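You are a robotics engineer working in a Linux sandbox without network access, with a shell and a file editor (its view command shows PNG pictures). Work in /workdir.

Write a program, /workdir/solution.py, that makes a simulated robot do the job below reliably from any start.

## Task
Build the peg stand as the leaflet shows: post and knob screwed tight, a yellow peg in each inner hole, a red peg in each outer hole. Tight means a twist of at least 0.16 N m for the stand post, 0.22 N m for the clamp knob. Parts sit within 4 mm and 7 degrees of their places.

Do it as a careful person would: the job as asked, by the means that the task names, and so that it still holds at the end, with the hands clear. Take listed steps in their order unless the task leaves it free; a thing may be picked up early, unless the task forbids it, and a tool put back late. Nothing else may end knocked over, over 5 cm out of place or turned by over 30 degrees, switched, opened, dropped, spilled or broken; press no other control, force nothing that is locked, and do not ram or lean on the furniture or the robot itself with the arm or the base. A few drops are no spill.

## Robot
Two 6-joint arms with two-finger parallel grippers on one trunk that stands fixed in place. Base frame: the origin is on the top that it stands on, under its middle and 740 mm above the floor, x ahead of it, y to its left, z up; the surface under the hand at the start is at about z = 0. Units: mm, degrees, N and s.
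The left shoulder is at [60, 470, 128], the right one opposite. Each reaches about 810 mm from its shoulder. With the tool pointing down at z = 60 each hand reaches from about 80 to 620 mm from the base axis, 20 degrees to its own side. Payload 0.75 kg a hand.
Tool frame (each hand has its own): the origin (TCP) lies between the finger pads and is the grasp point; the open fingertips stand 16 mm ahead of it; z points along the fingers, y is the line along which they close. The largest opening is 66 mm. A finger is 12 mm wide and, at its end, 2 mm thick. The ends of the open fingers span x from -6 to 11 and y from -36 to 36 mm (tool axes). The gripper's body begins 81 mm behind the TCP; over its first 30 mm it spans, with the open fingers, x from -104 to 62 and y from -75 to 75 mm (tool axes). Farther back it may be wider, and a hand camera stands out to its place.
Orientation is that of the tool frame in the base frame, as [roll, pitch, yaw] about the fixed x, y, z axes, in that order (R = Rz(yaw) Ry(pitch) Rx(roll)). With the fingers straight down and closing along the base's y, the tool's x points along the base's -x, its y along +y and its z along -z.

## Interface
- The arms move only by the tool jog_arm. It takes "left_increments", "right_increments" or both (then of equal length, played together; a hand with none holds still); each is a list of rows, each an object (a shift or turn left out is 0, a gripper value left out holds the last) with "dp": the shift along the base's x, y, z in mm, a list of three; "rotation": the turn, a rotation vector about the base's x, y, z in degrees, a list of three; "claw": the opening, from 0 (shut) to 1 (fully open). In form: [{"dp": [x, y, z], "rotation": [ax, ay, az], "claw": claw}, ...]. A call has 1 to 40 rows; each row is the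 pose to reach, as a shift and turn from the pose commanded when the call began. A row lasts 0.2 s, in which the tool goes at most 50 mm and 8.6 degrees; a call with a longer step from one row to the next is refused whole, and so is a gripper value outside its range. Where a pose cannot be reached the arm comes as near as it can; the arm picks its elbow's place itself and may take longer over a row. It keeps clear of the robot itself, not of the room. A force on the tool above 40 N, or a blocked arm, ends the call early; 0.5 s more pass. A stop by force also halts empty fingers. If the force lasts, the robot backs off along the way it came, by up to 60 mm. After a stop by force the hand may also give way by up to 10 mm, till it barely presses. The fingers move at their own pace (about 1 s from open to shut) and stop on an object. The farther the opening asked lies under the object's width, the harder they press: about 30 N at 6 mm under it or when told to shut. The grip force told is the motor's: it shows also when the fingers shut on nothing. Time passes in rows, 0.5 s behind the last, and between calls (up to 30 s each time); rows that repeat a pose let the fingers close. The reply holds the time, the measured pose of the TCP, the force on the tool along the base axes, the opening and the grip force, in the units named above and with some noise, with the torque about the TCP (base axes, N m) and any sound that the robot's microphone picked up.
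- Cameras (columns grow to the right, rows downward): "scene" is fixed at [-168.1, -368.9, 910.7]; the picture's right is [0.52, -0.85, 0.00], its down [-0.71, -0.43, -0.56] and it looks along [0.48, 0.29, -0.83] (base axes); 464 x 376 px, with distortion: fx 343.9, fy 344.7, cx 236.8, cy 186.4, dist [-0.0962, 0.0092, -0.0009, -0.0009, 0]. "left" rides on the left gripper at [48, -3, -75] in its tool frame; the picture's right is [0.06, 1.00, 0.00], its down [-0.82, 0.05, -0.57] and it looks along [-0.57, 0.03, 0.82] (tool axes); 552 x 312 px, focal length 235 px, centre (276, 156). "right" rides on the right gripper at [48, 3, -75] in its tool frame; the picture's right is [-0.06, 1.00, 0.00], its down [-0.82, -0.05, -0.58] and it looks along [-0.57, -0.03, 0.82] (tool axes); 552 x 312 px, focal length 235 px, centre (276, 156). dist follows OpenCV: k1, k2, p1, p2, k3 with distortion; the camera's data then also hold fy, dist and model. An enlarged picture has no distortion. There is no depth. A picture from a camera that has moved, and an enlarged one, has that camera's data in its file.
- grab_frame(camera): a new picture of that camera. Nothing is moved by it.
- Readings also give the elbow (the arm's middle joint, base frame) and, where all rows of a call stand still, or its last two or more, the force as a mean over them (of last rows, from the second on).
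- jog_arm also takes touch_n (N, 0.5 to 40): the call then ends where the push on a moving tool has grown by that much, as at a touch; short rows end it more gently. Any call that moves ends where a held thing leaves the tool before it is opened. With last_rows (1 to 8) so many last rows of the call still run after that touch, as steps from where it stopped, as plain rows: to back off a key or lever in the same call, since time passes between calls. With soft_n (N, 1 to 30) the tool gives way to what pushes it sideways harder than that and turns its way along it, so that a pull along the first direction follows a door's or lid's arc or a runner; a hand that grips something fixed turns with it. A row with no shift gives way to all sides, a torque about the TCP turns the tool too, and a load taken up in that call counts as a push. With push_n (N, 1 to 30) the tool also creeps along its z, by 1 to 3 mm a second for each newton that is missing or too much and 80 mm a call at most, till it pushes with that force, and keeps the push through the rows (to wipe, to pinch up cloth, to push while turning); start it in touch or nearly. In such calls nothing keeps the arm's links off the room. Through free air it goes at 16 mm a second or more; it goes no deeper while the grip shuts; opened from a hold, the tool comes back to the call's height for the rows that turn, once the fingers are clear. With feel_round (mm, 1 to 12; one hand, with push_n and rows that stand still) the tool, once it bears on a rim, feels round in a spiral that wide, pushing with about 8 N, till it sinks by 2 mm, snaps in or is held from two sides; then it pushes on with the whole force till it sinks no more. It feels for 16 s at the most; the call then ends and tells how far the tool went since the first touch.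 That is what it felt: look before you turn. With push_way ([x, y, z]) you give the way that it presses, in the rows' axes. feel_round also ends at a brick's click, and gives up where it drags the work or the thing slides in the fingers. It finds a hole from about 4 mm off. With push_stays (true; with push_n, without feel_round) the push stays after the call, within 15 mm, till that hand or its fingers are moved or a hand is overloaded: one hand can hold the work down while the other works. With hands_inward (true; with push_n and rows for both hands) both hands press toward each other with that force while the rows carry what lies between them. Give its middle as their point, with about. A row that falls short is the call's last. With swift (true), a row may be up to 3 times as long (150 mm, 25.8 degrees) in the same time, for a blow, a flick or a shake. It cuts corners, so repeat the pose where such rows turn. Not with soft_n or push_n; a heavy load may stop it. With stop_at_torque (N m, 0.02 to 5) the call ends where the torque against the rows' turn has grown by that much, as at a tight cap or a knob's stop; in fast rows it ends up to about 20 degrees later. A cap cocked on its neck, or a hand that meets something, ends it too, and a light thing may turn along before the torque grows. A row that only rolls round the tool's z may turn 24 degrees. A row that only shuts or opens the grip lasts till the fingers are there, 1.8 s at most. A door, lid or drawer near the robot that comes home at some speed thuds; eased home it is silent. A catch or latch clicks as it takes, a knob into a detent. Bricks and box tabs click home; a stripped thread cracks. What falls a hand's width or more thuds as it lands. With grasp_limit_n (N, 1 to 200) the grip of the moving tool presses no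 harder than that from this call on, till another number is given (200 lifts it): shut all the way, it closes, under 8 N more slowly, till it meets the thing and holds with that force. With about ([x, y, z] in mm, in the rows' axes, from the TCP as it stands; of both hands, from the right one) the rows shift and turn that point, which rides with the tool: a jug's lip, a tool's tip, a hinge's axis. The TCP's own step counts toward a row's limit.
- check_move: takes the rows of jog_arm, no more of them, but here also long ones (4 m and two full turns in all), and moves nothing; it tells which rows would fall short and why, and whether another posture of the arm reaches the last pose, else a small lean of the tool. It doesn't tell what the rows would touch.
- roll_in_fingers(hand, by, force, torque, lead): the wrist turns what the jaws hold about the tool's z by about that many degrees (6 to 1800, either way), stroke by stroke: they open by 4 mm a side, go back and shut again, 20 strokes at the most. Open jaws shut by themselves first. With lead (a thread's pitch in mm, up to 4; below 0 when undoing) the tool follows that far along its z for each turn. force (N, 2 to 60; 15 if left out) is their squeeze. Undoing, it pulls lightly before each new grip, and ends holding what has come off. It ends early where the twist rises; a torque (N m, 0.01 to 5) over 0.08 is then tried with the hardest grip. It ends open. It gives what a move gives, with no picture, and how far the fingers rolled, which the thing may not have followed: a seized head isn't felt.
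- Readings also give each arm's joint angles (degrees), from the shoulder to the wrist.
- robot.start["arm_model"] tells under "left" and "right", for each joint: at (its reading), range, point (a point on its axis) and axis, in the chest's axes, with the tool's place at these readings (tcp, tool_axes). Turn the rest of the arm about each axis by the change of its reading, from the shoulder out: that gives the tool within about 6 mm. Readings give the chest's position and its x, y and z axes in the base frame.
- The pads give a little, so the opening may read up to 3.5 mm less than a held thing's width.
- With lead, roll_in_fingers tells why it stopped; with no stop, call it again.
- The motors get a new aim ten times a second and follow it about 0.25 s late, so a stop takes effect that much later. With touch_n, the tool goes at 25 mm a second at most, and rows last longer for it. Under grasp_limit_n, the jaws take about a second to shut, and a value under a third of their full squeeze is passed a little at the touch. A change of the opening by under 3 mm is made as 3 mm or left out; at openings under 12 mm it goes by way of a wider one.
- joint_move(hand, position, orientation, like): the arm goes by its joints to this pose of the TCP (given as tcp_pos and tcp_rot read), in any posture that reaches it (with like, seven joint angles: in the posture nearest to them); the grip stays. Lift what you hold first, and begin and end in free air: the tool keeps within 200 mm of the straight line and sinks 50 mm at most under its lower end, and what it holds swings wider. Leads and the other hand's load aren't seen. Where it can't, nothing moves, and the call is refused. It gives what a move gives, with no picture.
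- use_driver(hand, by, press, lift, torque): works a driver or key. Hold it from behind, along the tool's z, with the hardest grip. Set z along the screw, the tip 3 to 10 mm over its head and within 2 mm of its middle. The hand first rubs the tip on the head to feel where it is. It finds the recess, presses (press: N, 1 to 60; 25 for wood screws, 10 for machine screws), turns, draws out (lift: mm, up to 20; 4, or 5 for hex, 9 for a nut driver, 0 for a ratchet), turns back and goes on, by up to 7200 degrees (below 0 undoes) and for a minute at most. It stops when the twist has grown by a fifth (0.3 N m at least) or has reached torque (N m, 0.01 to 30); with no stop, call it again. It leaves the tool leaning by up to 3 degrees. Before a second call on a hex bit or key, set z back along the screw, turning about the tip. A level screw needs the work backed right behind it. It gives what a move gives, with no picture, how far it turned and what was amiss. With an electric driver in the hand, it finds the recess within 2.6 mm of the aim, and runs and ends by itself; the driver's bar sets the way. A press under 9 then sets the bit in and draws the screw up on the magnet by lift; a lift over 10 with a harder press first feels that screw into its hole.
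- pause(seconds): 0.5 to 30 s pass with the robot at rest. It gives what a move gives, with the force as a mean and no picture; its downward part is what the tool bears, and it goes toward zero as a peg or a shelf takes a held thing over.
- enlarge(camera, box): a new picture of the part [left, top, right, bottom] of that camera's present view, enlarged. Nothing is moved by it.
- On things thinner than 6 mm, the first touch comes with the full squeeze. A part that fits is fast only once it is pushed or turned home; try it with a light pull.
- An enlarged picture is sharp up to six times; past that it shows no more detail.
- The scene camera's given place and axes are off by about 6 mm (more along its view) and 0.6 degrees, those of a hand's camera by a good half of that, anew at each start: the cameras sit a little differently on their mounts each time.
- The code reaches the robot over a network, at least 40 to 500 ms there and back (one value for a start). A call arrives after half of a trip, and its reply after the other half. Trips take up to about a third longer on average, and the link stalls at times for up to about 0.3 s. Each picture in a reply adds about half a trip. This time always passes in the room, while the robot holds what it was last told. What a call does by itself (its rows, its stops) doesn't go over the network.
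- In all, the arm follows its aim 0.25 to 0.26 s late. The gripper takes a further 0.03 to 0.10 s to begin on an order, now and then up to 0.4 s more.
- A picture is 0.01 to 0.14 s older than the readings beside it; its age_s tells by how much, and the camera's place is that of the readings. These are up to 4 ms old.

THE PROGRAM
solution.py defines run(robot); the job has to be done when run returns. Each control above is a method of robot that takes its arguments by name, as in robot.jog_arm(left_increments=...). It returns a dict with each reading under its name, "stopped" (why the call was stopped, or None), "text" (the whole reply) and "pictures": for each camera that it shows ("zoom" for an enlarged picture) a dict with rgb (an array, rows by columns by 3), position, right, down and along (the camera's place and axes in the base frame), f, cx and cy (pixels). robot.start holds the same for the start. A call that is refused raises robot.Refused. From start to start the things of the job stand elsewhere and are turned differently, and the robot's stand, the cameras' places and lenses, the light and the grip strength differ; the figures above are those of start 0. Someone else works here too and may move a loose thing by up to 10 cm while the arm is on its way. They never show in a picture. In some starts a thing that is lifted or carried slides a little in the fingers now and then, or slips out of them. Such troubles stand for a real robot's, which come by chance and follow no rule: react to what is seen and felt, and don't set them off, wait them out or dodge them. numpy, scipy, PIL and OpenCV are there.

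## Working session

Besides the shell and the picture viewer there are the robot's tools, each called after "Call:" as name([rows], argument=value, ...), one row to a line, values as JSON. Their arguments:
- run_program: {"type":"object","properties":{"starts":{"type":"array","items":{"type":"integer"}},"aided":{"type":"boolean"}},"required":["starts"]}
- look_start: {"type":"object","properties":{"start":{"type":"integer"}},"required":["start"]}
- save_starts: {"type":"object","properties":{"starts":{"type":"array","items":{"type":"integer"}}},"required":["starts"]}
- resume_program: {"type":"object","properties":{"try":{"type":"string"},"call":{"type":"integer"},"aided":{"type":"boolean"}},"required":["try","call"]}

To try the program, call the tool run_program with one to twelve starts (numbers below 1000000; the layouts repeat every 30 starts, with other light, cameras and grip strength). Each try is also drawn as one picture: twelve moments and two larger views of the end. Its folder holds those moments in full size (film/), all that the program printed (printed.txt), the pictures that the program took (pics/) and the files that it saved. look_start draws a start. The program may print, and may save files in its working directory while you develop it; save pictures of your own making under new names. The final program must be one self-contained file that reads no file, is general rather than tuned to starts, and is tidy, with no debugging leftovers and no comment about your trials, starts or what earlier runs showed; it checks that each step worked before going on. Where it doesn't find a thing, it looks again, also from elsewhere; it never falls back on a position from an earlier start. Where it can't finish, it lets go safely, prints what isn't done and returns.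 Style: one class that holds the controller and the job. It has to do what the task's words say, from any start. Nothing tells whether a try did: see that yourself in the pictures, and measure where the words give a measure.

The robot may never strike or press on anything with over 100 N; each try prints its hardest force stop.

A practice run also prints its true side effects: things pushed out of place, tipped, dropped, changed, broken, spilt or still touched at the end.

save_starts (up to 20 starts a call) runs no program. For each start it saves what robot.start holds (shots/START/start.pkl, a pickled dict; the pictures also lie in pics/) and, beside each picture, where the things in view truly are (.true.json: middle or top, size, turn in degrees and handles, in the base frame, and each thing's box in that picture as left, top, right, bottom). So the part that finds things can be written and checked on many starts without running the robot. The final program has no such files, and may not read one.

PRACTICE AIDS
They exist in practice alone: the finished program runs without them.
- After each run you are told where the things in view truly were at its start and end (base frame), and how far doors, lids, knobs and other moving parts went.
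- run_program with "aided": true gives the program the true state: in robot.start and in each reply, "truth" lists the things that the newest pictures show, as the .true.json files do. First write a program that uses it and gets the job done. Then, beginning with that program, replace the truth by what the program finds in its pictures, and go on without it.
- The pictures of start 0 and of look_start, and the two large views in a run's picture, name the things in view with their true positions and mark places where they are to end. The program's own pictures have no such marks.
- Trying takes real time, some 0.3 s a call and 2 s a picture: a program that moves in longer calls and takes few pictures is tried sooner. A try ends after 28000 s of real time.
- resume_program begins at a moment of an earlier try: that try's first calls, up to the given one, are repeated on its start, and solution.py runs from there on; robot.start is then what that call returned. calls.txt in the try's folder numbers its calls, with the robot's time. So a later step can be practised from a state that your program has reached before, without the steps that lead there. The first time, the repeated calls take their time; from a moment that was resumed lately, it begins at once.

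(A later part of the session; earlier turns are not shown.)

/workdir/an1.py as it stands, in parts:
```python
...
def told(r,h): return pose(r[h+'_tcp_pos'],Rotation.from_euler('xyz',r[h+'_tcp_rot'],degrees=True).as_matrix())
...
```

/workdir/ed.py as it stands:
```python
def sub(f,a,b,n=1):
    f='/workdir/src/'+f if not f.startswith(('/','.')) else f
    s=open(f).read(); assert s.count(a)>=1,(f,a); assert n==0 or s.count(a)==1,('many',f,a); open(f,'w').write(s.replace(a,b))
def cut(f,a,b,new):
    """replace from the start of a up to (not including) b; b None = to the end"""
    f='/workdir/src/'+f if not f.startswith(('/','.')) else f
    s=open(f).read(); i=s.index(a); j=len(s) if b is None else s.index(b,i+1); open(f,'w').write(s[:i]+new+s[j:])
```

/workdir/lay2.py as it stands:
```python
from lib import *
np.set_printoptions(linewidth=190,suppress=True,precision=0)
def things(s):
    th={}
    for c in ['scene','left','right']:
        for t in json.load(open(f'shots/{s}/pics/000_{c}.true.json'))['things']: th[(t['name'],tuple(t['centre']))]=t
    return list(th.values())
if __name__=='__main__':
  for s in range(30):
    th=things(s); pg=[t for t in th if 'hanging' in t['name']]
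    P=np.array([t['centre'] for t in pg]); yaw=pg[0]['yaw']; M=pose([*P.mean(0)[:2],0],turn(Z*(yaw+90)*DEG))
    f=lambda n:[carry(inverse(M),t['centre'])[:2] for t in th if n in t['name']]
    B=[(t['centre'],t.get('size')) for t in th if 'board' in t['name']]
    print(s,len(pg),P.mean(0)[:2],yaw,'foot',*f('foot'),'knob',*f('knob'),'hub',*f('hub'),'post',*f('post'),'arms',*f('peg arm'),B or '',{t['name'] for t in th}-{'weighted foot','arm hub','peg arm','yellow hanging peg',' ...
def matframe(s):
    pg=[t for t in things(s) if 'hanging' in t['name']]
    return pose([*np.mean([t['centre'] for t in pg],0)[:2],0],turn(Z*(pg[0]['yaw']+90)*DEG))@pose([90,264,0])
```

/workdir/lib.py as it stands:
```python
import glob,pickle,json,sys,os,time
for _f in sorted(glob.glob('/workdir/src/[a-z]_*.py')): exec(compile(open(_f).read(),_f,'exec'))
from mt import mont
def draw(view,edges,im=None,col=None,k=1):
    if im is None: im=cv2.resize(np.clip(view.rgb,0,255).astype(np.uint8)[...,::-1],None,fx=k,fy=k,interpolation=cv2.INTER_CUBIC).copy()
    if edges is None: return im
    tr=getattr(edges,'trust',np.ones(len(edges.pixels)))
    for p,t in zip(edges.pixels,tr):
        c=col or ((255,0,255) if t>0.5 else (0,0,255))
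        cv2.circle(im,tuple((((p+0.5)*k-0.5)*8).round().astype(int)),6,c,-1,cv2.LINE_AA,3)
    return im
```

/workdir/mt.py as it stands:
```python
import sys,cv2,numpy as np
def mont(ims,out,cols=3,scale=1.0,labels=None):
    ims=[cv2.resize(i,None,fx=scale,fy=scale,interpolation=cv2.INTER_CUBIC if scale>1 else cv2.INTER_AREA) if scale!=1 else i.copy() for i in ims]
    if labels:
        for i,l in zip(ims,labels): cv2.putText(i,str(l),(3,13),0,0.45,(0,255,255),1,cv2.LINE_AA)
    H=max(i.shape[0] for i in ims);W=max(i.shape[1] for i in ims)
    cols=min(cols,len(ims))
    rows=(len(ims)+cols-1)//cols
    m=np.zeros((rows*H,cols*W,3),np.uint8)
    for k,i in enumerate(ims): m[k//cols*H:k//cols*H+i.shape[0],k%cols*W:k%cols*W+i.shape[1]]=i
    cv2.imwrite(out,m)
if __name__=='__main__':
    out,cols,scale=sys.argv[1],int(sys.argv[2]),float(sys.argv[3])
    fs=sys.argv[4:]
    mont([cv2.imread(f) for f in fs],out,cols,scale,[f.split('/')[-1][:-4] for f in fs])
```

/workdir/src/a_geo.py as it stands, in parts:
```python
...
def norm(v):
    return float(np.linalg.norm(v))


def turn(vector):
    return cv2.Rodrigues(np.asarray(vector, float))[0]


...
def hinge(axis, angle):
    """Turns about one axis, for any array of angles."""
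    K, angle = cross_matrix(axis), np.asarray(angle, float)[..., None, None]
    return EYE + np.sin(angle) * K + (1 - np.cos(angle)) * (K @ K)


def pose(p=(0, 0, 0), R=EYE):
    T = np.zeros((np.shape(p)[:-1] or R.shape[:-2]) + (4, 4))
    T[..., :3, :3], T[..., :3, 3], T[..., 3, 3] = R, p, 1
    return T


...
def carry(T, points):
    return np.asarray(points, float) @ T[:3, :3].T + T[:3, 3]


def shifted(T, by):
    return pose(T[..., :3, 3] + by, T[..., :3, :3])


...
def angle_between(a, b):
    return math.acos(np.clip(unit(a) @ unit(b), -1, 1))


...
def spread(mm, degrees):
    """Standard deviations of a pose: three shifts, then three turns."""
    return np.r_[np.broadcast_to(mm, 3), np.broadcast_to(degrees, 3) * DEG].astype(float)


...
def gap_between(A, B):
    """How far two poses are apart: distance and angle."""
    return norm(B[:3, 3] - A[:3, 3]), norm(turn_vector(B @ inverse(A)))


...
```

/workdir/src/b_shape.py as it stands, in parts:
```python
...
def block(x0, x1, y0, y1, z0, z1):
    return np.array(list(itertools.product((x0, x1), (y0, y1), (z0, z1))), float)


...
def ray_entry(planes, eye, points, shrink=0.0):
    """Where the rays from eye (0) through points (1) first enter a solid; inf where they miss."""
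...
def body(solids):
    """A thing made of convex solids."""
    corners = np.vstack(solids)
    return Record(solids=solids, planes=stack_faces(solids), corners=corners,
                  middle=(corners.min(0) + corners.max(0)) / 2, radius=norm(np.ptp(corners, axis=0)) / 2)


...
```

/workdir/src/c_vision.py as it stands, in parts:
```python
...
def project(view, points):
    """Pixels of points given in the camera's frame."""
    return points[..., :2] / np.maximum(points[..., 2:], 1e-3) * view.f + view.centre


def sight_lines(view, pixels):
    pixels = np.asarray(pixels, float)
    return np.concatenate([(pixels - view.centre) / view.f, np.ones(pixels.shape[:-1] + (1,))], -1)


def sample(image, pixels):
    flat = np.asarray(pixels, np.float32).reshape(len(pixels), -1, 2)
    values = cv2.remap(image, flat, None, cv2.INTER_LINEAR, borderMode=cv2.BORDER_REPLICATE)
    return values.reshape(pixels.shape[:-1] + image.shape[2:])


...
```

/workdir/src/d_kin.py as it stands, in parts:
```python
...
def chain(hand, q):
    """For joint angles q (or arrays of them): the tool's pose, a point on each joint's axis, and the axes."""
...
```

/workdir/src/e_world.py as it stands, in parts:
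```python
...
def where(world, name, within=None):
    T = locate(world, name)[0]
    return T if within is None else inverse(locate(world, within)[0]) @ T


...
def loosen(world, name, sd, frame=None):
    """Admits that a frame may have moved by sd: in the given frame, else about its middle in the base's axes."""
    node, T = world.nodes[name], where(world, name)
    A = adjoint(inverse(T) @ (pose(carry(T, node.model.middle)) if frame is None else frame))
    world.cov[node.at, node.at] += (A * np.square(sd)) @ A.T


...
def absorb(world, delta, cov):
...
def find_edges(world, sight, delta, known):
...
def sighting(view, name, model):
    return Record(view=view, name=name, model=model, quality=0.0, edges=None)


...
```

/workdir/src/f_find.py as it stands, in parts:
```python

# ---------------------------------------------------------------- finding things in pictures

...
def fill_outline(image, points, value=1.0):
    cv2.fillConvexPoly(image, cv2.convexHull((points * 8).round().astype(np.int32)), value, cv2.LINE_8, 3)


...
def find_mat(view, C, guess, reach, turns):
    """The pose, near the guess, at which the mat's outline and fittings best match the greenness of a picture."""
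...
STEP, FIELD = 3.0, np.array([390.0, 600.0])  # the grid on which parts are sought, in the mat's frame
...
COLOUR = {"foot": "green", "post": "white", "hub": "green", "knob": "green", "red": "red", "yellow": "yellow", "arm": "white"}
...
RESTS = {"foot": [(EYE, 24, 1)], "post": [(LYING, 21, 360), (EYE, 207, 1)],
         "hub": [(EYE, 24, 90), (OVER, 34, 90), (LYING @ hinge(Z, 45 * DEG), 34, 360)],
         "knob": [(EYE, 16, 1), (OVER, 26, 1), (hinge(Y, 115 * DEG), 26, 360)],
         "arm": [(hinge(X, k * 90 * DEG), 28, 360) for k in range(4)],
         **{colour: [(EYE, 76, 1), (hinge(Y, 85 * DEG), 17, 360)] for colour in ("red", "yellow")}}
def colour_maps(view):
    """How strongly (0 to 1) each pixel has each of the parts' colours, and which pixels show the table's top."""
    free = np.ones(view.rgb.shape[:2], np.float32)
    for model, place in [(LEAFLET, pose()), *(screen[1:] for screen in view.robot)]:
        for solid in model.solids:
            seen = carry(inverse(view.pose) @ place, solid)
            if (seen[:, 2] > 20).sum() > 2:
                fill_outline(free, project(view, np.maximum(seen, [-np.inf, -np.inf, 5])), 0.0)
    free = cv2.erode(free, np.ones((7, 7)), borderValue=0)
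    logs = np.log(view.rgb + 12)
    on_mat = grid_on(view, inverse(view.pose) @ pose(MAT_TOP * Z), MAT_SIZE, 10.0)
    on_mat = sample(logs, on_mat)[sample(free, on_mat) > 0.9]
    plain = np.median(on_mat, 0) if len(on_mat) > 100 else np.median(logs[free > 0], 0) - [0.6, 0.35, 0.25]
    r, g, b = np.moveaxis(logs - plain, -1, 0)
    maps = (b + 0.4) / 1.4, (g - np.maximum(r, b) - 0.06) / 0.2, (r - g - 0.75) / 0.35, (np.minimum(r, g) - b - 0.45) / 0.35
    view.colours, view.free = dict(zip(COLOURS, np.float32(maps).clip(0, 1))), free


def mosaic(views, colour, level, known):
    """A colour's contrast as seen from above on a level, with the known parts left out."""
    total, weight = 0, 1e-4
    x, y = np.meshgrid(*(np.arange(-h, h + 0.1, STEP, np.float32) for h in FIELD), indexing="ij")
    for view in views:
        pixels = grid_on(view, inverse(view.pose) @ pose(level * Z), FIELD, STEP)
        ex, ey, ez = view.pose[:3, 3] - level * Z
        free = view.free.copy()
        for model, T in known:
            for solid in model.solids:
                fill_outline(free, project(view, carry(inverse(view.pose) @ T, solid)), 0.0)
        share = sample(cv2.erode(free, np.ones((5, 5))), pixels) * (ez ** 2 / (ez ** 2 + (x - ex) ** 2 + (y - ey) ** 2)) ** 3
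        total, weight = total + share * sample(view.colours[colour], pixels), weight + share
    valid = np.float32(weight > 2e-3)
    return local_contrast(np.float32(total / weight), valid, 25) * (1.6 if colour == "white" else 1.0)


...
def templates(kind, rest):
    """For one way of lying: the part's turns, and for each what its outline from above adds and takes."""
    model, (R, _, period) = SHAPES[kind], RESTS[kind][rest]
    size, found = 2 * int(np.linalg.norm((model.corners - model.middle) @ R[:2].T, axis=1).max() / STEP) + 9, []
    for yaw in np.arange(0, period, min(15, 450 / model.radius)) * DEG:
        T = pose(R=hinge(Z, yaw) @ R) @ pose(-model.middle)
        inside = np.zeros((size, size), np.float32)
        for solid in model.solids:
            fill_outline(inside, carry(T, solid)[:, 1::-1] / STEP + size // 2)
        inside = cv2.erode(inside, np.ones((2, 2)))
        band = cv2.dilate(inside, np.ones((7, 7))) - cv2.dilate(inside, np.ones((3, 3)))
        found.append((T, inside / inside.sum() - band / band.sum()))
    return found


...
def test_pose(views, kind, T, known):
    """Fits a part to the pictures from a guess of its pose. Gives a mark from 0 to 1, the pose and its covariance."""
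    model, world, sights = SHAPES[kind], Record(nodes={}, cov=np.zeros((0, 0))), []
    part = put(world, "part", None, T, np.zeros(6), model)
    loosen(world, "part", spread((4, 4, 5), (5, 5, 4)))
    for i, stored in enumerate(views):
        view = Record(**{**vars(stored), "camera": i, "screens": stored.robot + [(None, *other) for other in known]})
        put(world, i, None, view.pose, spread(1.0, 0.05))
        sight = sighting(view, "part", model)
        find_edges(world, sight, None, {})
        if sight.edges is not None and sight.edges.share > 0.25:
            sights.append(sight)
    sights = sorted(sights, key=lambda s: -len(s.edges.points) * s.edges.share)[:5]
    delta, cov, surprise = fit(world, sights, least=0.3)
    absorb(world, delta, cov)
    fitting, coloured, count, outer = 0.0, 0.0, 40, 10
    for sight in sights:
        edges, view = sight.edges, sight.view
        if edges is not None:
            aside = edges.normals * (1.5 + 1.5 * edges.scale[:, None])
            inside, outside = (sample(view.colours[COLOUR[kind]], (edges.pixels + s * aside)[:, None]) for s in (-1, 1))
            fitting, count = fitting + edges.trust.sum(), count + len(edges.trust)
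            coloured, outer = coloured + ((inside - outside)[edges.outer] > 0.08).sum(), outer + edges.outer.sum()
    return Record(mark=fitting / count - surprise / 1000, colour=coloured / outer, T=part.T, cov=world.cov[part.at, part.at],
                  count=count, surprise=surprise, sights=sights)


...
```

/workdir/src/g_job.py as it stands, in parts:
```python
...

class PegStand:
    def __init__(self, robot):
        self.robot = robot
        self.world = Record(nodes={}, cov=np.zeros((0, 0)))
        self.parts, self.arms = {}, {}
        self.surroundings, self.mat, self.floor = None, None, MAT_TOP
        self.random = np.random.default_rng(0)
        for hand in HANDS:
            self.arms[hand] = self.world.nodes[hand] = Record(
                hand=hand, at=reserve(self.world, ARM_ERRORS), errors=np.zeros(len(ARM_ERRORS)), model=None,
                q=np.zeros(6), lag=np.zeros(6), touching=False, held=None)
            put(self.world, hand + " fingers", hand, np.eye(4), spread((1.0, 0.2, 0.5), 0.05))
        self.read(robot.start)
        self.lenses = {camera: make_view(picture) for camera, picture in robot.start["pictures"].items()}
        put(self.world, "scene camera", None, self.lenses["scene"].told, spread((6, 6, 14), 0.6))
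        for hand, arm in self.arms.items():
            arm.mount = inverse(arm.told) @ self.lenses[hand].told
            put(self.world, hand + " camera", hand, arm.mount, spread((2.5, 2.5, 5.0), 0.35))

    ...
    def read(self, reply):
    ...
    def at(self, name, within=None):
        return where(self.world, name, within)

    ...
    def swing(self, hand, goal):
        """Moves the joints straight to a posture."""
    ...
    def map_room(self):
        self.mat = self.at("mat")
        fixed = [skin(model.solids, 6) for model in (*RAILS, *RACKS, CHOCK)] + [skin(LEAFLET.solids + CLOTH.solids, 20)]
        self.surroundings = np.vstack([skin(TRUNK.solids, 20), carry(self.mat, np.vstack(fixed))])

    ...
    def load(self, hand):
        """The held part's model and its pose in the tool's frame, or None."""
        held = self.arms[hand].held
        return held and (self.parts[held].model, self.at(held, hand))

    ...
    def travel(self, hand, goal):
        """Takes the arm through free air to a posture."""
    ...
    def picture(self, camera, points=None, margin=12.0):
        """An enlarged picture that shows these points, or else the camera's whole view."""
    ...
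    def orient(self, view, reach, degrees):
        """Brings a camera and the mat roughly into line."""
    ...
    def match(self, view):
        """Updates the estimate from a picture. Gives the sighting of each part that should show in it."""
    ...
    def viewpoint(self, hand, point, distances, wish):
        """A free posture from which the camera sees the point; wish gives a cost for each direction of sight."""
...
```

View /workdir/v/a.png

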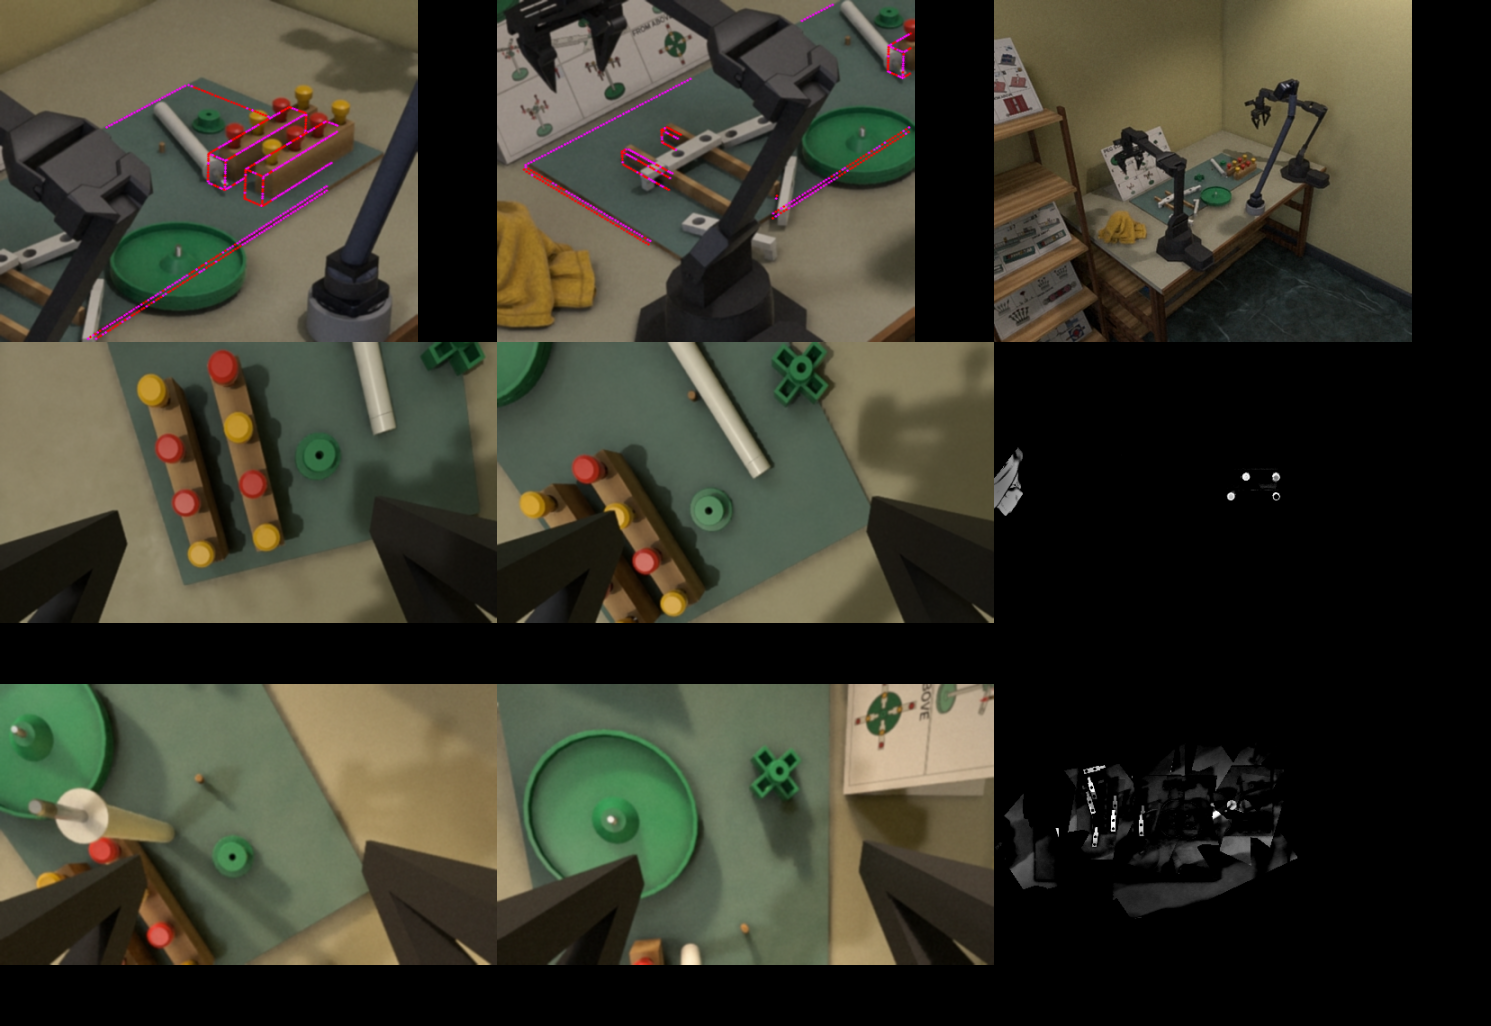

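```bash
cd /workdir && python - <<'EOF'
from ed import *
sub('f_find.py','(np.minimum(r, g) - b - 0.45) / 0.35','(g + r / 2 - b - 0.6) / 0.7')
sub('f_find.py','"arm": [(hinge(X, k * 90 * DEG), 28, 360) for k in range(4)]','"arm": [(hinge(X, k * DEG), 28, 360) for k in (0, 45, 90, 180, -90, -45)]')
sub('f_find.py','''        for model, T in known:
            for solid in model.solids:
                fill_outline(free, project(view, carry(inverse(view.pose) @ T, solid)), 0.0)
''','''        for model, T in known:
            for solid in model.solids:
                fill_outline(free, project(view, carry(inverse(view.pose) @ T, solid)), 0.0)
''')
cut('f_find.py','    model, (R, _, period)',None,'''    R, _, period = RESTS[kind][rest]
    wide = body([solid for solid in SHAPES[kind].solids if np.ptp(solid, axis=0)[:2].max() > 8])
    size, found = 2 * int(np.linalg.norm((wide.corners - wide.middle) @ R[:2].T, axis=1).max() / STEP) + 9, []
    for yaw in np.arange(0, period, min(15, 450 / wide.radius)) * DEG:
        T = pose(R=hinge(Z, yaw) @ R) @ pose(-wide.middle)
        inside = np.zeros((size, size), np.float32)
        for solid in wide.solids:
            fill_outline(inside, carry(T, solid)[:, 1::-1] / STEP + size // 2)
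        inside = cv2.erode(inside, np.ones((2, 2)))
        band = cv2.dilate(inside, np.ones((7, 7))) - cv2.dilate(inside, np.ones((3, 3)))
        found.append((T, inside / inside.sum() - band / band.sum()))
    return found


def height_under(points, supports):
    """The height of the highest of the supports, or else of the table, under each point."""
    eye, heights = np.r_[points.mean(0)[:2], 2e4], np.zeros(len(points))
    for model, T in supports:
        share = ray_entry(model.planes, carry(inverse(T), eye), carry(inverse(T), points * [1, 1, 0]))
        heights = np.maximum(heights, eye[2] * (1 - share))
    return heights


def lay_down(model, T, known):
    """The pose in which a part comes to rest when it is let down from T."""
    middle, points = carry(T, model.middle), carry(T, model.skin)
    supports = [(m, pose()) for m in (MAT, *RAILS)] + [other for other in known if 0 < height_under(middle[None], [other]) < 60]
    slopes = np.c_[np.ones(len(points)), points[:, :2] - middle[:2]]
    rise, dx, dy = linprog([1, 0, 0], -slopes, points[:, 2] - height_under(points, supports),
                           bounds=[(None, None), *[(-0.25, 0.25)] * 2]).x
    return pose(middle + rise * Z, turn([dy, -dx, 0])) @ pose(-middle) @ T


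def test_pose(views, kind, T, sd, known):
    """Fits a part to the pictures from a guess of its pose, and marks the fit from 0 to 1."""
    model, world, sights = SHAPES[kind], Record(nodes={}, cov=np.zeros((0, 0))), []
    part = put(world, "part", None, T, np.zeros(6), model)
    loosen(world, "part", sd)
    for i, stored in enumerate(views):
        view = Record(**{**vars(stored), "camera": i, "screens": stored.robot + [(None, *other) for other in known]})
        put(world, i, None, view.pose, spread(1.0, 0.05))
        sight = sighting(view, "part", model)
        find_edges(world, sight, None, {})
        if sight.edges is not None and sight.edges.share > 0.25:
            sights.append(sight)
    sights = sorted(sights, key=lambda s: -len(s.edges.points) * s.edges.share)[:5]
    delta, cov, surprise = fit(world, sights, least=0.3)
    absorb(world, delta, cov)
    fitting, count, coloured, outer = 0.0, 15, 0, 8
    for edges, view in [(s.edges, s.view) for s in sights if s.edges is not None]:
        aside = edges.normals * (1.5 + 1.5 * edges.scale[:, None])
        inside, outside = (sample(view.colours[COLOUR[kind]], (edges.pixels + s * aside)[:, None]) for s in (-1, 1))
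        fitting, count = fitting + edges.trust.sum(), count + len(edges.trust)
        coloured, outer = coloured + ((inside - outside)[edges.outer] > 0.08).sum(), outer + edges.outer.sum()
    return Record(mark=min(fitting / count - surprise / 1000, coloured / outer + 0.1), T=part.T, cov=world.cov[part.at, part.at])


def find_part(views, kind, known, least):
    """The best fit (in the mat's frame) of one more part of a kind beside the known ones, or None."""
    model, guesses = SHAPES[kind], []
    alike = [other for other in known if (other[0].tint == model.tint).all()]
    known = known + [(m, pose()) for m in (*RAILS, *RACKS, LEAFLET)]
    maps = {level: mosaic(views, COLOUR[kind], level, alike) for _, level, _ in RESTS[kind]}
    for rest, (_, level, _) in enumerate(RESTS[kind]):
        for T, template in templates(kind, rest):
            score = cv2.filter2D(maps[level], -1, template, borderType=cv2.BORDER_CONSTANT)
            for _ in range(3):
                cell = np.unravel_index(score.argmax(), score.shape)
                place = np.r_[np.array(cell) * STEP - FIELD, 0]
                guesses.append(Record(score=score[cell], rest=rest, T=shifted(T, place), place=place, upright=level > 50))
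                cv2.circle(score, (int(cell[1]), int(cell[0])), 8, -1.0, -1)
    guesses = sorted((g for g in guesses if g.score > 0.12), key=lambda g: -g.score)
    for _ in range(6):
        if not guesses:
            break
        first, tried, fits = guesses[0], [], []
        for g in [g for g in guesses if norm(g.place - first.place) < 25 and g.score > 0.9 * first.score - 0.12]:
            if all(g.rest != other.rest or gap_between(g.T, other.T)[1] > 100 * DEG for other in tried):
                tried.append(g)
                T = shifted(g.T, (MAT_TOP - carry(g.T, model.corners)[:, 2].min()) * Z) if g.upright else lay_down(model, g.T, known)
                fits.append(test_pose(views, kind, T, spread((5, 5, 1), 0.7) if g.upright else spread((4, 4, 5), (5, 5, 4)), known))
        best = max(fits, key=lambda found: found.mark)
        if best.mark > least:
            return best
        guesses = [g for g in guesses if norm(g.place - first.place) >= 25]
    return None
''')
sub('f_find.py','''    return Record(mark''','''    return Record(mark''')
open('/workdir/src/h_job.py','w').write('''
    # ------------------------------------------------------------ finding the parts

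    def look_down(self, hand, spot):
        """A picture of a spot on the table (in the mat's frame) from as steeply above as the hand can get."""
        point = carry(self.mat, [*spot, 20])
        self.travel(hand, self.viewpoint(hand, point, (400, 440), lambda way: (np.arccos(-way[:, 2]) / (14 * DEG)) ** 2))
        if not self.arms[hand].oriented:
            self.orient(self.picture(hand), 90, 9)
            self.arms[hand].oriented = True
        lens = self.lenses[hand]
        corners = sight_lines(lens, lens.size * [[0.2, 0], [0.8, 0.6]]) * 400
        view = self.picture(hand, carry(self.at(hand + " camera"), corners), 0)
        self.match(view)
        return view

    def overlook(self, *areas):
        """Pictures from the fixed camera of areas (x from, x to, y from, y to) in the mat's frame."""
        views = [self.picture("scene", carry(self.mat, block(*area, 0, 40))) for area in areas]
        for view in views:
            self.match(view)
        return views

    def missing(self):
        return [name for name in PARTS if name not in self.parts]

    def recognise(self, views, marks=(0.66, 0.54)):
        """Seeks the missing parts in pictures: first those that fit well, then those that fit less well."""
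        for view in views:
            colour_maps(view)
        for least in marks:
            absent = set()
            for name in self.missing():
                kind = PARTS[name]
                known = [(part.model, self.at(other, "mat")) for other, part in self.parts.items()]
                found = None if kind in absent else find_part(views, kind, known, least)
                if found is None:
                    absent.add(kind)
                    continue
                part = self.parts[name] = put(self.world, name, "mat", found.T, np.zeros(6), SHAPES[kind])
                self.world.cov[part.at, part.at] = 3 * found.cov
                loosen(self.world, name, spread(1.5, 0.7))

    def survey(self):
        """Finds the mat, and then the parts, with both hands above the height of a standing post."""
        view = self.picture("scene")
        mat = find_mat(view, view.told, pose([380, 0, 0]), 200, np.arange(-30, 31) * DEG)
        put(self.world, "mat", None, mat, spread((20, 20, 0.3), (0.05, 0.05, 1.5)))
        self.map_room()
        for hand, arm in self.arms.items():
            raised = arm.q.copy()
            while chain(hand, raised)[0][2, 3] < CANOPY + 40 and raised[1] > JOINT_RANGE[1, 0]:
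                raised[1] -= DEG
            self.swing(hand, raised)
        self.floor, views = CANOPY, []
        for hand in sorted(HANDS, key=lambda h: abs(self.arms[h].told[1, 3])):
            views += [self.look_down(hand, spot) for spot in SPOTS[hand]]
            self.park(hand)
        self.map_room()
        self.orient(self.picture("scene", carry(self.mat, MAT.corners), 30), 60, 2)
        self.recognise(views + self.overlook((-230, 200, -430, 10), (-230, 200, -10, 430)))
''')
sub('g_job.py','touching=False, held=None)','touching=False, held=None, oriented=False)')
sub('g_job.py','''class PegStand:''','''PARTS = {**{kind: kind for kind in ("foot", "post", "hub", "knob")},
         **{f"{kind} {i}": kind for kind in ("yellow", "red", "arm") for i in (1, 2, 3, 4)}}
SPOTS = {"left": [(-110, 290), (80, 280), (90, 60), (-110, 80)], "right": [(-70, -260), (110, -210), (110, -40), (-110, -60)]}
CANOPY = 255.0


class PegStand:''')
EOF
cat > rp.py <<'EOF'
from lay2 import *
from geom import guesses
KIND={'weighted foot':'foot','arm hub':'hub','clamp knob':'knob','red hanging peg':'red','yellow hanging peg':'yellow','peg arm':'arm','stand post':'post'}
RUNS={int(f.split('start')[1].split('/')[0]):f for f in sorted(glob.glob('/workdir/runs/*/survey.pkl'))}
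def truemat(s):
    pg=[t for t in things(s%30) if 'hanging' in t['name']]; P=np.array([t['centre'][:2] for t in pg],float); M=matframe(s%30)
    L=carry(inverse(M),np.c_[P,np.zeros(8)])[:,:2]; N=np.c_[np.where(L[:,0]>-90,-57.5,-122.5),(np.round((L[:,1]+189)/50)*50-189)]
    a,b=N-N.mean(0),P-P.mean(0); yaw=math.atan2((a[:,0]*b[:,1]-a[:,1]*b[:,0]).sum(),(a*b).sum())
    return pose([*P.mean(0),0],turn(Z*yaw))@pose([90,264,0])
class Stub:
    def __init__(s,start): s.start=start
    def enlarge(s,**k): return {'pictures':{'zoom':s.pic}}
def calibrate(s,show=None):
    start,ev=pickle.load(open(RUNS[s],'rb')); r=Stub(start); j=PegStand(r); views=[]; first=True
    for e in ev:
        if e[0]=='read': j.read(e[1]); continue
        r.pic=e[2]; v=j.picture(e[1])
        if e[0]=='scene': put(j.world,'mat',None,find_mat(v,v.told,pose([380,0,0]),200,np.arange(-30,31)*DEG),spread((20,20,.3),(.05,.05,1.5))); continue
        if e[0]=='wide': j.orient(v,90,9); continue
        if e[0]=='szoom' and first: j.orient(v,60,2); first=False
        j.match(v); views.append(v)
        if show is not None:
            im=draw(v,None)
            for x in v.sights: draw(v,x.edges,im)
            show.append((v,im))
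    j.map_room(); return j,views
EOF
cat > t4.py <<'EOF'
from rp import *
import rp,lib
np.set_printoptions(precision=1); cv2.setNumThreads(1)
for s in [int(a) for a in sys.argv[1:]] or RUNS:
    j,views=calibrate(s); t=time.time(); M=truemat(s); marks=[]; fp=lib.__dict__.setdefault('_fp',lib.find_part)
    def wrapped(*a):
        f=fp(*a); marks.append('%s%s'%(a[1][0],'%.0f'%(f.mark*100) if f else '-')); return f
    lib.find_part=wrapped; j.recognise(views); bad=[]
    for n in j.parts:
        kind=PARTS[n]; T=M@j.at(n,'mat'); c=carry(T,SHAPES[kind].middle); tr=[x for x in things(s%30) if KIND.get(x['name'])==kind]
        x=min(tr,key=lambda x:norm(x['centre']-c)); e=norm(x['centre']-c); dt=angle_between(T[:3,2],Z)/DEG-x['tilt']
        if e>5 or abs(dt)>5: bad.append('%s %.0fmm %.0fdeg'%(n,e,dt))
    print(s,'%.0fs'%(time.time()-t),min(np.mean([x.quality for x in v.sights]) for v in views).round(2),*marks,j.missing() or '',bad or '')
    j.robot=None; pickle.dump(j.__dict__,open(f'v/state{s%30}.pkl','wb'))
EOF
export OMP_NUM_THREADS=1; (python t4.py 30 34 35 37 38 42 43 > v/o1.txt 2>&1 &  python t4.py 44 45 46 47 49 53 56 > v/o2.txt 2>&1; wait); cat v/o1.txt v/o2.txt | cut -c1-250
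```

```text
Traceback (most recent call last):
  File "/workdir/t4.py", line 1, in <module>
    from rp import *
  File "/workdir/rp.py", line 1, in <module>
    from lay2 import *
  File "/workdir/lay2.py", line 1, in <module>
    from lib import *
  File "/workdir/lib.py", line 2, in <module>
    for _f in sorted(glob.glob('/workdir/src/[a-z]_*.py')): exec(compile(open(_f).read(),_f,'exec'))
                                                                 ~~~~~~~^^^^^^^^^^^^^^^^^^^^^^^^^^^
  File "/workdir/src/h_job.py", line 4
    def look_down(self, hand, spot):
IndentationError: unexpected indent
Traceback (most recent call last):
  File "/workdir/t4.py", line 1, in <module>
    from rp import *
  File "/workdir/rp.py", line 1, in <module>
    from lay2 import *
  File "/workdir/lay2.py", line 1, in <module>
    from lib import *
  File "/workdir/lib.py", line 2, in <module>
    for _f in sorted(glob.glob('/workdir/src/[a-z]_*.py')): exec(compile(open(_f).read(),_f,'exec'))
                                                                 ~~~~~~~^^^^^^^^^^^^^^^^^^^^^^^^^^^
  File "/workdir/src/h_job.py", line 4
    def look_down(self, hand, spot):
IndentationError: unexpected indent
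```

```bash
cd /workdir; ls; wc -l src/*.py; cat lib.py; cat t4.py; cat rp.py
```

```text
__pycache__
an1.py
an2.py
an3.py
dev.py
devjob.py
ed.py
fing.py
geom.py
id1.py
id2.py
ident.pkl
ident.py
ident2.py
ident3.py
lay.py
lay2.py
lib.py
mont.py
mt.py
obs.pkl
obs2.pkl
ortho.py
pics
rp.py
runs
shapefit.py
shots
solution.py
src
start0
t1.py
t2.py
t3.py
t4.py
t5.py
v
  118 src/a_geo.py
  174 src/b_shape.py
  141 src/c_vision.py
  139 src/d_kin.py
  183 src/e_world.py
  177 src/f_find.py
  286 src/g_job.py
   61 src/h_job.py
 1279 total
import glob,pickle,json,sys,os,time
for _f in sorted(glob.glob('/workdir/src/[a-z]_*.py')): exec(compile(open(_f).read(),_f,'exec'))
from mt import mont
def draw(view,edges,im=None,col=None,k=1):
    if im is None: im=cv2.resize(np.clip(view.rgb,0,255).astype(np.uint8)[...,::-1],None,fx=k,fy=k,interpolation=cv2.INTER_CUBIC).copy()
    if edges is None: return im
    tr=getattr(edges,'trust',np.ones(len(edges.pixels)))
    for p,t in zip(edges.pixels,tr):
        c=col or ((255,0,255) if t>0.5 else (0,0,255))
        cv2.circle(im,tuple((((p+0.5)*k-0.5)*8).round().astype(int)),6,c,-1,cv2.LINE_AA,3)
    return im
from rp import *
import rp,lib
np.set_printoptions(precision=1); cv2.setNumThreads(1)
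for s in [int(a) for a in sys.argv[1:]] or RUNS:
    j,views=calibrate(s); t=time.time(); M=truemat(s); marks=[]; fp=lib.__dict__.setdefault('_fp',lib.find_part)
    def wrapped(*a):
        f=fp(*a); marks.append('%s%s'%(a[1][0],'%.0f'%(f.mark*100) if f else '-')); return f
    lib.find_part=wrapped; j.recognise(views); bad=[]
    for n in j.parts:
        kind=PARTS[n]; T=M@j.at(n,'mat'); c=carry(T,SHAPES[kind].middle); tr=[x for x in things(s%30) if KIND.get(x['name'])==kind]
        x=min(tr,key=lambda x:norm(x['centre']-c)); e=norm(x['centre']-c); dt=angle_between(T[:3,2],Z)/DEG-x['tilt']
        if e>5 or abs(dt)>5: bad.append('%s %.0fmm %.0fdeg'%(n,e,dt))
    print(s,'%.0fs'%(time.time()-t),min(np.mean([x.quality for x in v.sights]) for v in views).round(2),*marks,j.missing() or '',bad or '')
    j.robot=None; pickle.dump(j.__dict__,open(f'v/state{s%30}.pkl','wb'))
from lay2 import *
from geom import guesses
KIND={'weighted foot':'foot','arm hub':'hub','clamp knob':'knob','red hanging peg':'red','yellow hanging peg':'yellow','peg arm':'arm','stand post':'post'}
RUNS={int(f.split('start')[1].split('/')[0]):f for f in sorted(glob.glob('/workdir/runs/*/survey.pkl'))}
def truemat(s):
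    pg=[t for t in things(s%30) if 'hanging' in t['name']]; P=np.array([t['centre'][:2] for t in pg],float); M=matframe(s%30)
    L=carry(inverse(M),np.c_[P,np.zeros(8)])[:,:2]; N=np.c_[np.where(L[:,0]>-90,-57.5,-122.5),(np.round((L[:,1]+189)/50)*50-189)]
    a,b=N-N.mean(0),P-P.mean(0); yaw=math.atan2((a[:,0]*b[:,1]-a[:,1]*b[:,0]).sum(),(a*b).sum())
    return pose([*P.mean(0),0],turn(Z*yaw))@pose([90,264,0])
class Stub:
    def __init__(s,start): s.start=start
    def enlarge(s,**k): return {'pictures':{'zoom':s.pic}}
def calibrate(s,show=None):
    start,ev=pickle.load(open(RUNS[s],'rb')); r=Stub(start); j=PegStand(r); views=[]; first=True
    for e in ev:
        if e[0]=='read': j.read(e[1]); continue
        r.pic=e[2]; v=j.picture(e[1])
        if e[0]=='scene': put(j.world,'mat',None,find_mat(v,v.told,pose([380,0,0]),200,np.arange(-30,31)*DEG),spread((20,20,.3),(.05,.05,1.5))); continue
        if e[0]=='wide': j.orient(v,90,9); continue
        if e[0]=='szoom' and first: j.orient(v,60,2); first=False
        j.match(v); views.append(v)
        if show is not None:
            im=draw(v,None)
            for x in v.sights: draw(v,x.edges,im)
            show.append((v,im))
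    j.map_room(); return j,views
```

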